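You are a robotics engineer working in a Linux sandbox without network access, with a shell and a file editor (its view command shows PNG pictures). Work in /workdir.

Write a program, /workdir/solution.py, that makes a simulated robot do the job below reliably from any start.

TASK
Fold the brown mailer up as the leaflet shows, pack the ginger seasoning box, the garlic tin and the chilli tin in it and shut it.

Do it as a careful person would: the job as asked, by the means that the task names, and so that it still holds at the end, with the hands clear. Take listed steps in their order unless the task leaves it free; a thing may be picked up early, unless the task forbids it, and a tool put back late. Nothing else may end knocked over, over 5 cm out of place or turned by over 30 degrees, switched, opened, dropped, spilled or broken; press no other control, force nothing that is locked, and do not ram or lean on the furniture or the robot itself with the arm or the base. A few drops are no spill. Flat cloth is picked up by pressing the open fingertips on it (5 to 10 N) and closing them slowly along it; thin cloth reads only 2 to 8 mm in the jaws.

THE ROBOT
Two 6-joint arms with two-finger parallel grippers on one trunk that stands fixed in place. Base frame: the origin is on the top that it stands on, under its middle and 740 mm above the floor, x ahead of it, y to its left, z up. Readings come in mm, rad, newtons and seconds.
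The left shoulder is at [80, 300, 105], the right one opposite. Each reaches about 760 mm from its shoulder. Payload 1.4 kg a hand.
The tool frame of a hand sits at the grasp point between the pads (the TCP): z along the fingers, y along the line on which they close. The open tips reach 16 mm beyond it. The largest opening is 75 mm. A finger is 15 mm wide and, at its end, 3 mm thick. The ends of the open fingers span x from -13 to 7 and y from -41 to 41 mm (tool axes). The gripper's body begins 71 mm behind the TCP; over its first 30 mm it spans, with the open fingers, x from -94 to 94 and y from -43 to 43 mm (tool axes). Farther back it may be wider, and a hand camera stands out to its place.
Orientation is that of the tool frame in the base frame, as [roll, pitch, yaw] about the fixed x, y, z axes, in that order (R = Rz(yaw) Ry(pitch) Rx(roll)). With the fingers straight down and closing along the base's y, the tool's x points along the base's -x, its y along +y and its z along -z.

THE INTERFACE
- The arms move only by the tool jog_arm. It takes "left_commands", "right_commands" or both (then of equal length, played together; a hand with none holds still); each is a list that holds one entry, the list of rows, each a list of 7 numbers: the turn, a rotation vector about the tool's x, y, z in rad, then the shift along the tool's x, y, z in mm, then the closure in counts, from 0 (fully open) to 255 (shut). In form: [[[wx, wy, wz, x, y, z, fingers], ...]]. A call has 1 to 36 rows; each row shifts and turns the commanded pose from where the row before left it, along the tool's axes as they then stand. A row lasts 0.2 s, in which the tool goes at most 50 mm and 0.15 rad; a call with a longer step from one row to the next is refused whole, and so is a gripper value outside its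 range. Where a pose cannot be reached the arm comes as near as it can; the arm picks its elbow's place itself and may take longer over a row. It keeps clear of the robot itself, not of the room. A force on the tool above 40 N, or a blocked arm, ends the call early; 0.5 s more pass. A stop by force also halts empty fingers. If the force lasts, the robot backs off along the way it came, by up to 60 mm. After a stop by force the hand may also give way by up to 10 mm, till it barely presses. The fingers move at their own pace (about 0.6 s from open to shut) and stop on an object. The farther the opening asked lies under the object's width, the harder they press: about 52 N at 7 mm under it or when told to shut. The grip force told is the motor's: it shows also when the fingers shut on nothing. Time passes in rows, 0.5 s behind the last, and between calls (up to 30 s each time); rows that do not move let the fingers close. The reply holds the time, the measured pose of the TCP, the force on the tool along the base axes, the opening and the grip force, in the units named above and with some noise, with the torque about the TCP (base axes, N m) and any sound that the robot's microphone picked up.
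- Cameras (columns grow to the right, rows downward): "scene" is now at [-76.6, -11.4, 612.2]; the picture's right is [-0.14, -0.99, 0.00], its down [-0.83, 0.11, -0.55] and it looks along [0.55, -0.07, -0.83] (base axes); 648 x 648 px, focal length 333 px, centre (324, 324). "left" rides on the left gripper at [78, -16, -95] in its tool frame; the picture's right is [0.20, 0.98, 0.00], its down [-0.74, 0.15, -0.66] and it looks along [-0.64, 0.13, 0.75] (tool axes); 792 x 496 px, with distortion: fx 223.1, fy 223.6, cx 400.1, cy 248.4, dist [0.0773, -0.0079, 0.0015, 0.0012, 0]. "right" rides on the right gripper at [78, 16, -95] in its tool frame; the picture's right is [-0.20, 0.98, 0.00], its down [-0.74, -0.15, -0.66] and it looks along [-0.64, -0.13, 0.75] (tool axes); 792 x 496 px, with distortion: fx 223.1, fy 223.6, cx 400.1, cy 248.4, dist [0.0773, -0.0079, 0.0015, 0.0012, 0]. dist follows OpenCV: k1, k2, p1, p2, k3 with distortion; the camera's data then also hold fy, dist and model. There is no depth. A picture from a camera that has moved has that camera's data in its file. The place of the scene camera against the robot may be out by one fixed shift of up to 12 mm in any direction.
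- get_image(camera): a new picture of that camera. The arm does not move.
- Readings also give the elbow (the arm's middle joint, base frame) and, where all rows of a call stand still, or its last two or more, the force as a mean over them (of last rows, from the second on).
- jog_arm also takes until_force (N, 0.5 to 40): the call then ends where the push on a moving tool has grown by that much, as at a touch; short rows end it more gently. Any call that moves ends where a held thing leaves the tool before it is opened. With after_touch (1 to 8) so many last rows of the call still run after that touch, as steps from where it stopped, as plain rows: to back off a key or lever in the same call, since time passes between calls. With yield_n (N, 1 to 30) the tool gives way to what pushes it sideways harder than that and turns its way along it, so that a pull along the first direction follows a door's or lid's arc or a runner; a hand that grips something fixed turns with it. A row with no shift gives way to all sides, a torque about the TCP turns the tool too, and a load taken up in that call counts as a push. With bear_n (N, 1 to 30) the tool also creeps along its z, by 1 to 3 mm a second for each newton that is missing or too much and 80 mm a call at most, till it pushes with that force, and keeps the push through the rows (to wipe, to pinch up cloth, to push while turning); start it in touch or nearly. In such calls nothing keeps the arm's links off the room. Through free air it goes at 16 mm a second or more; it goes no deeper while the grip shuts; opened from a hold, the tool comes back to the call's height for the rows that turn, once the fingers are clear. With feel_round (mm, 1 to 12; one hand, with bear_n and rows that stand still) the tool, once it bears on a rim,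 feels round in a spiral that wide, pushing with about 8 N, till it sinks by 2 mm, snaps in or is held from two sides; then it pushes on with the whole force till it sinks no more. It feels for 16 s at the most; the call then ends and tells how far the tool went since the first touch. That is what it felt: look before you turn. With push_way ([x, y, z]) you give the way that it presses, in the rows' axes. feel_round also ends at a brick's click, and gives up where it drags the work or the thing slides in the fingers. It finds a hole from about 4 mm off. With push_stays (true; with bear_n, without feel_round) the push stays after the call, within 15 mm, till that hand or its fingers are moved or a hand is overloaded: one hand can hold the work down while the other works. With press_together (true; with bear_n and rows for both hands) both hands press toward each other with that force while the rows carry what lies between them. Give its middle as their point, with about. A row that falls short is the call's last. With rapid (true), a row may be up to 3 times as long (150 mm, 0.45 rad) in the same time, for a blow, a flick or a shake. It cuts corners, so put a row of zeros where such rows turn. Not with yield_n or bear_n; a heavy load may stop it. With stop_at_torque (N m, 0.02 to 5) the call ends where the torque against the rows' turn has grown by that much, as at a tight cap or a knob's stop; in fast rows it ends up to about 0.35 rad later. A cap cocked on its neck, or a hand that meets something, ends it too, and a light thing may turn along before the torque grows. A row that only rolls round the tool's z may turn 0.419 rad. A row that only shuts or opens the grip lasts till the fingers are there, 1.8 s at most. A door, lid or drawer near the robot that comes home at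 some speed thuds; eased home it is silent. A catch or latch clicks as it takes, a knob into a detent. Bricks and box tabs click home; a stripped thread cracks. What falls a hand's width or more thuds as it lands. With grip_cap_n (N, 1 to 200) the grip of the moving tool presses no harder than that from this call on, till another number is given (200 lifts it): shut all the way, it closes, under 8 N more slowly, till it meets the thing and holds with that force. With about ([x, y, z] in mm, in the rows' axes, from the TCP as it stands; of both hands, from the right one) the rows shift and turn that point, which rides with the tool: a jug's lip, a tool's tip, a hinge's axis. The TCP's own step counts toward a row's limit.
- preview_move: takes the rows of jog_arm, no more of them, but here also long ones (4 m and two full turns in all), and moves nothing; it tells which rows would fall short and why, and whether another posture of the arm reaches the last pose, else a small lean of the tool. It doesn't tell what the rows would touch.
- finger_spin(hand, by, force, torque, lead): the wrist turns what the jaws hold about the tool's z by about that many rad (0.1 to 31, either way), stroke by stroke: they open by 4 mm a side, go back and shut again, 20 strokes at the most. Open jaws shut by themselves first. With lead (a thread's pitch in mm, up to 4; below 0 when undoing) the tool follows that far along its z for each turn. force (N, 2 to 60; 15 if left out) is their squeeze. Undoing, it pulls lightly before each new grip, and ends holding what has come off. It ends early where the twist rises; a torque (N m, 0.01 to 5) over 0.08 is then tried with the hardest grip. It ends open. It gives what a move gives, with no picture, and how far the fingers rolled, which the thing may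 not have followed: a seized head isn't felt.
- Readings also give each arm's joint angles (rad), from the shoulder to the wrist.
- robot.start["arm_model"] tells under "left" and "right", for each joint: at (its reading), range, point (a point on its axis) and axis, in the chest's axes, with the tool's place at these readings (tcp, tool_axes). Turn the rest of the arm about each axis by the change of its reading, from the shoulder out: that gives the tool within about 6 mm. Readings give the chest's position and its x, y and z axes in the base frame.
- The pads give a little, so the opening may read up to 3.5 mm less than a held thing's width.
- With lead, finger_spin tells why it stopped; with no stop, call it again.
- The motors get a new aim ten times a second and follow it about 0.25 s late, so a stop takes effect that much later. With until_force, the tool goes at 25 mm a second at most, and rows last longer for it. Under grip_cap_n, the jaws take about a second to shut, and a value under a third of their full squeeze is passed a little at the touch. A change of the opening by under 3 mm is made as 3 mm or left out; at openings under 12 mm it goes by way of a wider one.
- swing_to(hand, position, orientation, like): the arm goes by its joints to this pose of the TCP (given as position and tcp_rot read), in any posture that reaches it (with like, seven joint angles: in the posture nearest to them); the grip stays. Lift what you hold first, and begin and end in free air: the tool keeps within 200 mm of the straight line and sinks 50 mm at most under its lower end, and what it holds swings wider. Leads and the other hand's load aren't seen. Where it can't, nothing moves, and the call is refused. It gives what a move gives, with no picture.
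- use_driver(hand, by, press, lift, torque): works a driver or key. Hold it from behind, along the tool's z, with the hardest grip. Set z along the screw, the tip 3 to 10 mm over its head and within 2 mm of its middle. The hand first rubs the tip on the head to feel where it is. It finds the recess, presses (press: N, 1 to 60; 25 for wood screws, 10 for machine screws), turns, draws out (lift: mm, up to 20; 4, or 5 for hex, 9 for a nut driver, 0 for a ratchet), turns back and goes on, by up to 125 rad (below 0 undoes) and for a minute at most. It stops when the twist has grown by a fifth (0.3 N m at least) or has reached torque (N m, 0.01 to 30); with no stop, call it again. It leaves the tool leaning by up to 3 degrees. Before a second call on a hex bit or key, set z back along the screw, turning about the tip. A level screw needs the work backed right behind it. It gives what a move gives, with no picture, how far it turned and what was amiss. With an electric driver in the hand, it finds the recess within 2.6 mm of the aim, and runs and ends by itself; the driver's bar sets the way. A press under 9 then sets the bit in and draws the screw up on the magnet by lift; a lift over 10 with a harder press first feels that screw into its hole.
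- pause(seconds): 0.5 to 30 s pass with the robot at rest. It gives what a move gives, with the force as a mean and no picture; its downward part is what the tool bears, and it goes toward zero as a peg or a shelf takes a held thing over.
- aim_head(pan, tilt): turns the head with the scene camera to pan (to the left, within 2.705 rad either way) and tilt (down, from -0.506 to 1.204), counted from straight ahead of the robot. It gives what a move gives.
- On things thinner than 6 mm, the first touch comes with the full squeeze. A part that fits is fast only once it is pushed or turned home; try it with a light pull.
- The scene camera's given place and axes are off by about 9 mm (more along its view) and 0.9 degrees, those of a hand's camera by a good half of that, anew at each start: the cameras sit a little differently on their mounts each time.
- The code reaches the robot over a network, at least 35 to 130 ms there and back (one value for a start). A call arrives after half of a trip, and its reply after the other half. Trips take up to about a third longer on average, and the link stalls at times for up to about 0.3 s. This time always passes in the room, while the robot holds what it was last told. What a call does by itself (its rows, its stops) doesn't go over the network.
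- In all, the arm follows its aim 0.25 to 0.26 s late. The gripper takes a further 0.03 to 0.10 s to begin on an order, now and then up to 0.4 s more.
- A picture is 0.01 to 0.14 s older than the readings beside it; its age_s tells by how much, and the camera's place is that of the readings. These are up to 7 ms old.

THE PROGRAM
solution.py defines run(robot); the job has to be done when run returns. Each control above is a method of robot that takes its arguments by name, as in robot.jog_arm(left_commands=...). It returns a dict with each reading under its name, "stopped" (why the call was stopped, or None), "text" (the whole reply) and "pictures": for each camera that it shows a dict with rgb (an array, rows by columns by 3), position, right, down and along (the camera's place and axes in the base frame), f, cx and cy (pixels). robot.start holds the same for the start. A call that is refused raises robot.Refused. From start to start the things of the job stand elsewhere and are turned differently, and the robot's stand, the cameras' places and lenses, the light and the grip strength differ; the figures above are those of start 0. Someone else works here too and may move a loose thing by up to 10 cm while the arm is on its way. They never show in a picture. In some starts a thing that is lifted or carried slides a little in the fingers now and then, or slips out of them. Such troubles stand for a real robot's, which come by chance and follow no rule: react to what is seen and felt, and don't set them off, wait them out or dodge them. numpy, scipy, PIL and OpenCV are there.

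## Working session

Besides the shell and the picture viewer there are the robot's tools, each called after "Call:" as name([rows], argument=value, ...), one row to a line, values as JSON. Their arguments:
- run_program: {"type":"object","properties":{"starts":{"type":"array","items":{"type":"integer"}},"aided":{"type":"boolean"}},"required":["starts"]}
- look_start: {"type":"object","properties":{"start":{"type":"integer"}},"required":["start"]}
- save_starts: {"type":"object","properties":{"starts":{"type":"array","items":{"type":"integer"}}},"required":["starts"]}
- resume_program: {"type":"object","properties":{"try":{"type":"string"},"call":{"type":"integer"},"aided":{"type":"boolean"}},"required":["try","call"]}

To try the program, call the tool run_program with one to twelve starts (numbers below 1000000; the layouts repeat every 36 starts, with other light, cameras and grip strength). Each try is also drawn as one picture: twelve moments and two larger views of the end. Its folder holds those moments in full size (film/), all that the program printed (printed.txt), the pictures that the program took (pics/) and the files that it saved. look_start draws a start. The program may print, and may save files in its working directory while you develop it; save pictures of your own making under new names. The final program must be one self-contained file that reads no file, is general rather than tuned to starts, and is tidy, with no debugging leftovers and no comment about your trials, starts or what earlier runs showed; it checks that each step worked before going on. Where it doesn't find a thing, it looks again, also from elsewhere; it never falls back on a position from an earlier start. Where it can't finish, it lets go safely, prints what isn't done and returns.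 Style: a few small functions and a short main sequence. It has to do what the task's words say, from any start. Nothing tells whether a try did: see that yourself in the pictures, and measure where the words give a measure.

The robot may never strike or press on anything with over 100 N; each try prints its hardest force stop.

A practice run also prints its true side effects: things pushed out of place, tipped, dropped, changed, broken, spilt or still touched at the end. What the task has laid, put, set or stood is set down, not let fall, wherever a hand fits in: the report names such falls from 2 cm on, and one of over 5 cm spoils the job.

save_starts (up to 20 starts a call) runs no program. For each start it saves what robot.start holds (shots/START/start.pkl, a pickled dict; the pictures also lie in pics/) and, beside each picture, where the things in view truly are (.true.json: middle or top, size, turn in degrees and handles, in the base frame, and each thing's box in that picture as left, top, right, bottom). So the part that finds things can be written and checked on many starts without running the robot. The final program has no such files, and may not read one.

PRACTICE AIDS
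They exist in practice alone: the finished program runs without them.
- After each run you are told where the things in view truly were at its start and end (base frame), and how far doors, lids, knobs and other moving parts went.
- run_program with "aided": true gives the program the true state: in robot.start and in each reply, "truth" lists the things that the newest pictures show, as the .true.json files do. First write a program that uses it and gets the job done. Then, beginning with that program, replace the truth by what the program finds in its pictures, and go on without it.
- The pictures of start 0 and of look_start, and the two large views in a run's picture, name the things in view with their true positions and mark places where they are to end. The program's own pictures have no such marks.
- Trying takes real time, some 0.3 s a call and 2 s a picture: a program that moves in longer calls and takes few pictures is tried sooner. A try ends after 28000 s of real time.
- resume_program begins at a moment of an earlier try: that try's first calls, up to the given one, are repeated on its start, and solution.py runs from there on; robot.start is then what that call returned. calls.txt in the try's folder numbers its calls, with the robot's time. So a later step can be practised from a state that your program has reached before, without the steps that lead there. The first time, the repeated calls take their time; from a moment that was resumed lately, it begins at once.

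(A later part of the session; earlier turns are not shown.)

```bash
cd /workdir && wc -l src/*.py && ls runs | tail -20
```

```text
   65 src/a_geometry.py
  137 src/b_arm.py
  150 src/c_box.py
  255 src/d_view.py
  246 src/e_rig.py
  533 src/f_skills.py
  176 src/g_main.py
    2 src/z_dev.py
 1564 total
038_start20
039_start20
040_start20
041_start20
042_start20
043_start20
044_start20
045_start20
046_start36
046_start39
046_start42
046_start43
046_start50
046_start52
046_start56
046_start57
046_start59
046_start60
046_start68
046_start69
```

```bash
cd /workdir && cat src/a_geometry.py src/b_arm.py src/c_box.py
```

```text
"""Folds a roll-end mailer from its flat blank, packs three goods in it and shuts it."""
import re
from collections import namedtuple
from types import SimpleNamespace

import cv2
import numpy as np
from scipy.ndimage import map_coordinates
from scipy.spatial import cKDTree
from scipy.spatial.transform import Rotation

# ---------------------------------------------------------------- geometry

X, Y, Z = np.eye(3)
HANDS = ('left', 'right')
SIDE = {'left': 1, 'right': -1}
OTHER = {'left': 'right', 'right': 'left'}


class Failed(Exception):
    """A step did not work and the job cannot go on."""


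def vec(*a):
    return np.array(a, float)


def unit(v):
    return v / (np.linalg.norm(v, axis=-1, keepdims=True) + 1e-12)


def rot(v):
    return cv2.Rodrigues(np.asarray(v, float))[0]


def turn(axis, degrees):
    return rot(axis * np.radians(degrees))


def log(R):
    return Rotation.from_matrix(R).as_rotvec()


def heading(degrees):
    return turn(Z, degrees)[:, 0]


def frame(z, x):
    """Tool axes with the fingers along z and the camera side toward x."""
    z = unit(z)
    y = unit(np.cross(z, x))
    return np.column_stack([np.cross(y, z), y, z])


def solve(residuals, x, scales, robust=slice(None)):
    """Gauss-Newton steps; residuals beyond the scale of a step count for little."""
    for scale in scales:
        r = residuals(x)
        J = np.stack([(residuals(x + d * 1e-3) - r) / 1e-3 for d in np.eye(len(x))], 1)
        w = np.ones(len(r))
        w[robust] = 1 / (1 + (r[robust] / scale) ** 2)
        x = x - np.linalg.solve(J.T @ (J * w[:, None]), J.T @ (w * r))
    return x


# ---------------------------------------------------------------- the arms

Q_LOW = vec(-2.58, -1.535, 0.035, -1.535, 0.035, -2.059)
Q_HIGH = vec(3.01, 2.059, 3.054, 1.535, 3.106, 2.059)
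WRIST = vec(-44, 0, -166.3)
UPPER, FORE, FORE_BEND, LINK = 264.0, np.hypot(245, 60), np.arctan2(60, 245), 74.0
FRICTION = np.radians([0.12, 0.2, 0.15, 0.45, 0.55, 0.55])
STIFFNESS = vec(250, 330, 330, 16, 15, 9) * 1000
SAG = 0.2
# Expected size of an arm's errors: joint zeros (deg), tool place at the start (mm), camera mount (mm, deg).
ARM_ERROR = vec(0.8, 0.8, 0.8, 4, 4, 4, 2.5, 2.5, 2.5, 4, 4, 4, 0.6, 0.6, 0.6)
FINGER_BALLS = np.array([(0, 1, 10, 7), (-5, 5, -8, 13), (-14, 9, -32, 21), (-45, 10, -52, 17), (-72, 10, -58, 14)], float)
BODY_BALLS = np.array([(x, y, -78, 26) for x in (-70, -42, -14) for y in (-24, 24)]
                      + [(78, 16, -96, 20), (40, 12, -110, 10)], float)


def base_of(hand):
    return vec(60, 300 * SIDE[hand], 105)


def ik(hand, p, R):
    """Joint angles for a tool pose, and the least room to a limit (rad; below 0: out of reach)."""
    w = p + R @ WRIST - base_of(hand)
    yaw = np.arctan2(w[1], w[0])
    out, across = vec(np.cos(yaw), np.sin(yaw), 0), vec(-np.sin(yaw), np.cos(yaw), 0)
    z = R[:, 2]
    pitch = np.arctan2(-z[2], z @ out)
    link = out * np.cos(pitch) - Z * np.sin(pitch)
    a, b = (w - LINK * link) @ out - 20, (w - LINK * link)[2]
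    r = np.hypot(a, b)
    bend = np.arccos(np.clip((r * r - UPPER ** 2 - FORE ** 2) / (2 * UPPER * FORE), -1, 1))
    q2 = np.arctan2(a, b) - np.arctan2(FORE * np.sin(bend), UPPER + FORE * np.cos(bend))
    q3 = bend + FORE_BEND
    q4 = (pitch - q2 - q3 + 1.5 * np.pi) % (2 * np.pi) - np.pi
    x0 = np.cross(across, link)
    roll = np.arctan2(R[:, 0] @ np.cross(z, x0), R[:, 0] @ x0)
    s = -SIDE[hand]
    q = vec(s * yaw, q2, q3, q4, np.pi / 2 - s * np.arcsin(np.clip(z @ across, -1, 1)), s * roll)
    return q, min((q - Q_LOW).min(), (Q_HIGH - q).min(), (UPPER + FORE - 8 - r) / 50)


def fk(hand, q):
    """Tool pose for joint angles, and the places of shoulder, elbow and the two wrist joints."""
    s = -SIDE[hand]
    R = rot(Z * s * q[0])
    shoulder = base_of(hand) + R @ X * 20
    R = R @ rot(Y * q[1])
    elbow = shoulder + R @ Z * UPPER
    R = R @ rot(Y * (q[2] - np.pi / 2))
    pitch = elbow + R @ vec(245, 0, 60)
    R = R @ rot(Y * q[3])
    wrist = pitch + R @ X * LINK
    R = R @ rot(-Z * s * (q[4] - np.pi / 2)) @ rot(X * s * q[5]) @ rot(Y * np.pi / 2)
    return wrist - R @ WRIST, R, (shoulder, elbow, pitch, wrist)


class Arm:
    """One arm: its readings, what it was last told, and how its true pose differs from the readings."""

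    def __init__(self, hand, start):
        self.hand = hand
        self.read(start)
        self.first = self.q
        self.set_error(np.zeros(15))
        self.forget_aim()
        self.opening = 75.0 if self.gap > 73 else self.gap
        picture = start['pictures'][hand]
        p, R = self.told
        self.mount = (R.T @ (vec(*picture['position']) - p),
                      np.array([picture[k] for k in ('right', 'down', 'along')]) @ R)

    def read(self, reply):
        self.gap = reply[self.hand + '_finger_gap']
        self.force = vec(*reply[self.hand + '_wrist_force'])
        self.reading = (vec(*reply[self.hand + '_position']),
                        Rotation.from_euler('xyz', reply[self.hand + '_tcp_rot']).as_matrix())
        self.q = ik(self.hand, *self.reading)[0]

    def set_error(self, error):
        self.error = error
        self.zero = np.radians(error[:6])
        self.shift = (fk(self.hand, self.first)[0] - fk(self.hand, self.first + self.zero)[0]
                      + error[6:9] - 2.5 * Z)

    def forget_aim(self):
        self.told, self.aim, self.slack = self.reading, self.q, False
        self.lead, self.trim = np.zeros(6), np.zeros(6)

    def pose(self, q=None):
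        p, R, _ = fk(self.hand, (self.q if q is None else q) + self.zero)
        return p + self.shift, R

    @property
    def goal(self):
        return (*self.pose(self.aim), self.opening)

    def joints(self, p, R):
        q, room = ik(self.hand, p - self.shift, R)
        q = q - self.zero
        return q, min((q - Q_LOW).min(), (Q_HIGH - q).min(), room + 0.1)

    def pressing(self, goal, force, point):
        """What to ask of the soft joints so that the hand stays at a goal while it pushes at a point."""
        p, R, opening = goal
        q, lever = self.joints(p, R)[0], R.T @ (point - p)
        moved = np.array([a + A @ lever for a, A in map(self.pose, q + 1e-4 * np.eye(6))])
        p, R = self.pose(q + (moved - point) @ force * 1e4 / STIFFNESS)
        return p + SAG * force[2] * Z, R, opening

    def camera_in_tool(self):
        return self.mount[0] + self.error[9:12], self.mount[1] @ rot(np.radians(self.error[12:]))

    def camera(self, q=None):
        """Place of the hand camera and its axes (rows: right, down, along)."""
        (p, R), (place, axes) = self.pose(q), self.camera_in_tool()
        return p + R @ place, axes @ R.T

    def row(self, q, opening):
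        """The jog row to the joint angles q, led by the friction of each joint."""
        self.lead = np.clip(self.lead + 4 * (q - self.aim), -FRICTION, FRICTION)
        (p0, R0), (p, R, _) = self.told, fk(self.hand, q + self.lead + self.trim)
        spin, shift = log(R0.T @ R), R0.T @ (p - p0)
        step = np.r_[spin, shift] / max(1, np.linalg.norm(spin) / 0.148, np.linalg.norm(shift) / 49)
        self.told, self.aim, self.opening = (p0 + R0 @ step[3:], R0 @ rot(step[:3])), q, opening
        return [*map(float, step), int(round(np.clip(255 * (1 - opening / 75), 0, 255)))]

    def balls(self, q, opening):
        """Spheres (x, y, z, radius) that hold the arm and its hand."""
        shoulder, elbow, pitch, wrist = fk(self.hand, q)[2]
        p, R = self.pose(q)
        chain = [shoulder * vec(1, 1, 0), shoulder, elbow, pitch, wrist, p + R @ vec(-44, 0, -75)]
        links = [(*(a + (b - a) * s), 44) for a, b in zip(chain, chain[1:]) for s in np.linspace(0, 1, 7)]
        hand = np.vstack([(FINGER_BALLS + vec(0, opening / 2, 0, 0)) * (1, s, 1, 1) for s in (1, -1)]
                         + [BODY_BALLS * (1, -SIDE[self.hand], 1, 1)])
        return np.vstack([links, np.column_stack([p + hand[:, :3] @ R.T, hand[:, 3]])])


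# ---------------------------------------------------------------- the mailer
# Flat coordinates in mm: u toward the front wall, v along it, origin in the middle of the base.

CARD = 3.0
BOARD_TOP = 8.0
BOARD_CORNERS = np.array([(along, across, 0) for along in (-140, 140) for across in (-65, 65)], float)
# Size, colour, the place along the box where it goes, and the lean and camera side of the hand there.
Goods = namedtuple('Goods', 'width length hues saturation place lean side')
GOODS = {'ginger': Goods(48, 85, (75, 170), 0.2, 0, 22, 0),
         'garlic': Goods(50, 50, (41, 68), 0.45, 52, 15, -90),
         'chilli': Goods(50, 50, (-15, 18), 0.45, -52, 15, -90)}


def mirrored(half):
    return half + [(u, -v) for u, v in half[::-1]]


def make_panels():
    """Each panel as (parent, point on its crease, way from the crease to its free edge, outline)."""
    panels = {
        'base': (None, (0, 0), (1, 0), mirrored([(56.5, 98.3), (-56.5, 98.3)])),
        'front': ('base', (56.5, 0), (1, 0),
                  mirrored([(110, 3), (113, 8), (120, 10), (120, 96.3), (56.5, 96.3)])),
        'back': ('base', (-56.5, 0), (-1, 0), mirrored([(-56.5, 96.3), (-119.5, 96.3)])),
        'lid': ('back', (-119.5, 0), (-1, 0), mirrored([(-119.5, 87.4), (-230, 87.4)])),
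        'tuck': ('lid', (-230, 0), (-1, 0), mirrored([(-230, 82.7), (-264, 82.7), (-280, 78), (-287, 63)])),
    }
    ear = [(59.6, 95), (118, 95), (116.3, 123), (102, 148.2), (62.5, 148.2), (59.6, 146)]
    wing = [(-122.7, 87.4), (-128.5, 106), (-136, 116), (-152.4, 130.8), (-170, 141.7), (-204.6, 141.7),
            (-224, 87.4)]
    edge = [(51, 230.4), (41.7, 230.4), (39.7, 233.1), (19.9, 233.1), (17.9, 230.4)]
    for s, name in ((1, '+'), (-1, '-')):
        parts = {
            'front ear': ('front', 95, ear),
            'back ear': ('back', 95, [(-u, v) for u, v in ear]),
            'outer': ('base', 98.3, [(58.1, 98.3), (58.1, 161.3), (-58.1, 161.3), (-58.1, 98.3)]),
            'top': ('outer' + name, 161.3, [(54.2, 161.3), (54.2, 168.2), (-54.2, 168.2), (-54.2, 161.3)]),
            'inner': ('top' + name, 168.2,
                      [(54.2, 168.2)] + edge + [(-u, v) for u, v in edge[::-1]] + [(-54.2, 168.2)]),
            'wing': ('lid', 87.4, wing)}
        for part, (parent, crease, outline) in parts.items():
            panels[part + name] = (parent, (0, s * crease), (0, s), [(u, s * v) for u, v in outline])
    return {name: (parent, vec(*point, CARD / 2), vec(*way, 0), np.array(outline, float))
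            for name, (parent, point, way, outline) in panels.items()}


PANELS = make_panels()
NAMES = list(PANELS)
SLOTS = [np.array([(u - 11.8, v - 2.6), (u + 11.8, v - 2.6), (u + 11.8, v + 2.6), (u - 11.8, v + 2.6)])
         for u in (-29.9, 29.9) for v in (-92.4, 92.4)]


def panel_map():
    """The index of the panel at each mm of the flat blank, from (-300, -250) on; -1 where there is none."""
    labels = np.full((450, 500), -1, np.int32)
    for label, outline in [*enumerate(p[3] for p in PANELS.values()), *((-1, slot) for slot in SLOTS)]:
        cv2.fillPoly(labels, [np.int32((outline[:, ::-1] + (250, 300)) * 16)], label, shift=4)
    return labels


def edge_points():
    """Points along all edges: place, tangent, outward normal, panel, and whether the edge is a crease."""
    rows = []
    for index, outline, hole in [*((i, p[3], 1) for i, p in enumerate(PANELS.values())),
                                 *((0, slot, -1) for slot in SLOTS)]:
        _, point, way, _ = PANELS[NAMES[index]]
        ahead = np.roll(outline, -1, 0)
        sense = hole * np.sign(np.sum(outline[:, 0] * ahead[:, 1] - outline[:, 1] * ahead[:, 0]))
        for a, b in zip(outline, ahead):
            length = np.linalg.norm(b - a)
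            t = (b - a) / max(length, 1e-6)
            n = sense * vec(t[1], -t[0])
            count = int(length / (5 if hole > 0 else 3))
            for s in (np.arange(count) + 0.5) / max(count, 1):
                p = a + (b - a) * s
                crease = index > 0 and abs((p - point[:2]) @ way[:2]) < 0.1
                child = hole > 0 and any(parent == NAMES[index] and abs((p - q[:2]) @ w[:2]) < 2
                                         for parent, q, w, _ in PANELS.values())
                if not child:
                    rows.append([*p, CARD / 2, *t, 0, *n, 0, index, crease])
    rows = np.array(rows)
    return rows[:, :3], rows[:, 3:6], rows[:, 6:9], rows[:, 9].astype(int), rows[:, 10] > 0


LABELS = panel_map()
EDGE_PLACE, EDGE_TANGENT, EDGE_NORMAL, EDGE_PANEL, EDGE_CREASE = edge_points()


class Box:
    """The mailer's state: x, y, heading of its front and the angle of each crease (mm, degrees)."""

    def __init__(self, x, y, front):
        self.state = np.r_[x, y, front, np.zeros(len(NAMES) - 1)]

    def __getitem__(self, name):
        return self.state[2 + NAMES.index(name)]

    def __setitem__(self, name, angle):
        self.state[2 + NAMES.index(name)] = angle

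    @property
    def middle(self):
        return vec(*self.state[:2], 0)

    def bent(self, angles):
        """A copy with some creases at other angles."""
        other = Box(0, 0, 0)
        other.state = self.state.copy()
        for name, angle in angles.items():
            other[name] = angle
        return other

    def at(self, u, v, z, panel='base'):
        """Where a point of the flat blank now is; z is 0 on a panel's outer face."""
        R, t = (part[NAMES.index(panel)] for part in panel_poses(self.state))
        return t + R @ vec(u, v, z)

    def way(self, u, v, z, panel='base'):
        return unit(self.at(u, v, z, panel) - self.at(0, 0, 0, panel))

    def cloud(self):
        """Points all over the card."""
        cells = np.argwhere(LABELS[::16, ::16] >= 0) * 16
        flat = np.vstack([EDGE_PLACE[::2], np.column_stack([cells - (300, 250), np.zeros(len(cells))])])
        Rs, ts = (part[np.r_[EDGE_PANEL[::2], LABELS[tuple(cells.T)]]] for part in panel_poses(self.state))
        return np.einsum('nij,nj->ni', Rs, flat) + ts


def panel_poses(state):
    """Rotation and shift of each panel from flat coordinates into the base frame."""
    Rs, ts = [turn(Z, state[2])], [vec(*state[:2], 0)]
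    for (parent, point, way, _), angle in zip(list(PANELS.values())[1:], state[3:]):
        i, R = NAMES.index(parent), turn(vec(way[1], -way[0], 0), angle)
        Rs.append(Rs[i] @ R)
        ts.append(ts[i] + Rs[i] @ (point - R @ point))
    return np.array(Rs), np.array(ts)


def card_along(poses, origin, points, skip):
    """For rays from origin through points, the share of the way at which they first meet card."""
    Rs, ts = poses
    o = np.einsum('pji,pj->pi', Rs, origin - ts)
    d = np.einsum('pji,nj->npi', Rs, points - origin)
    s = (CARD / 2 - o[:, 2]) / np.where(abs(d[..., 2]) < 1e-9, 1e-9, d[..., 2])
    cell = np.clip(o[:, :2] + d[..., :2] * s[..., None] + (300.5, 250.5), 0, (449, 499)).astype(int)
    index = np.arange(len(Rs))
    hit = (LABELS[cell[..., 0], cell[..., 1]] == index) & (s > 0) & (index != skip[:, None])
    return np.where(hit, s, np.inf).min(1)
```

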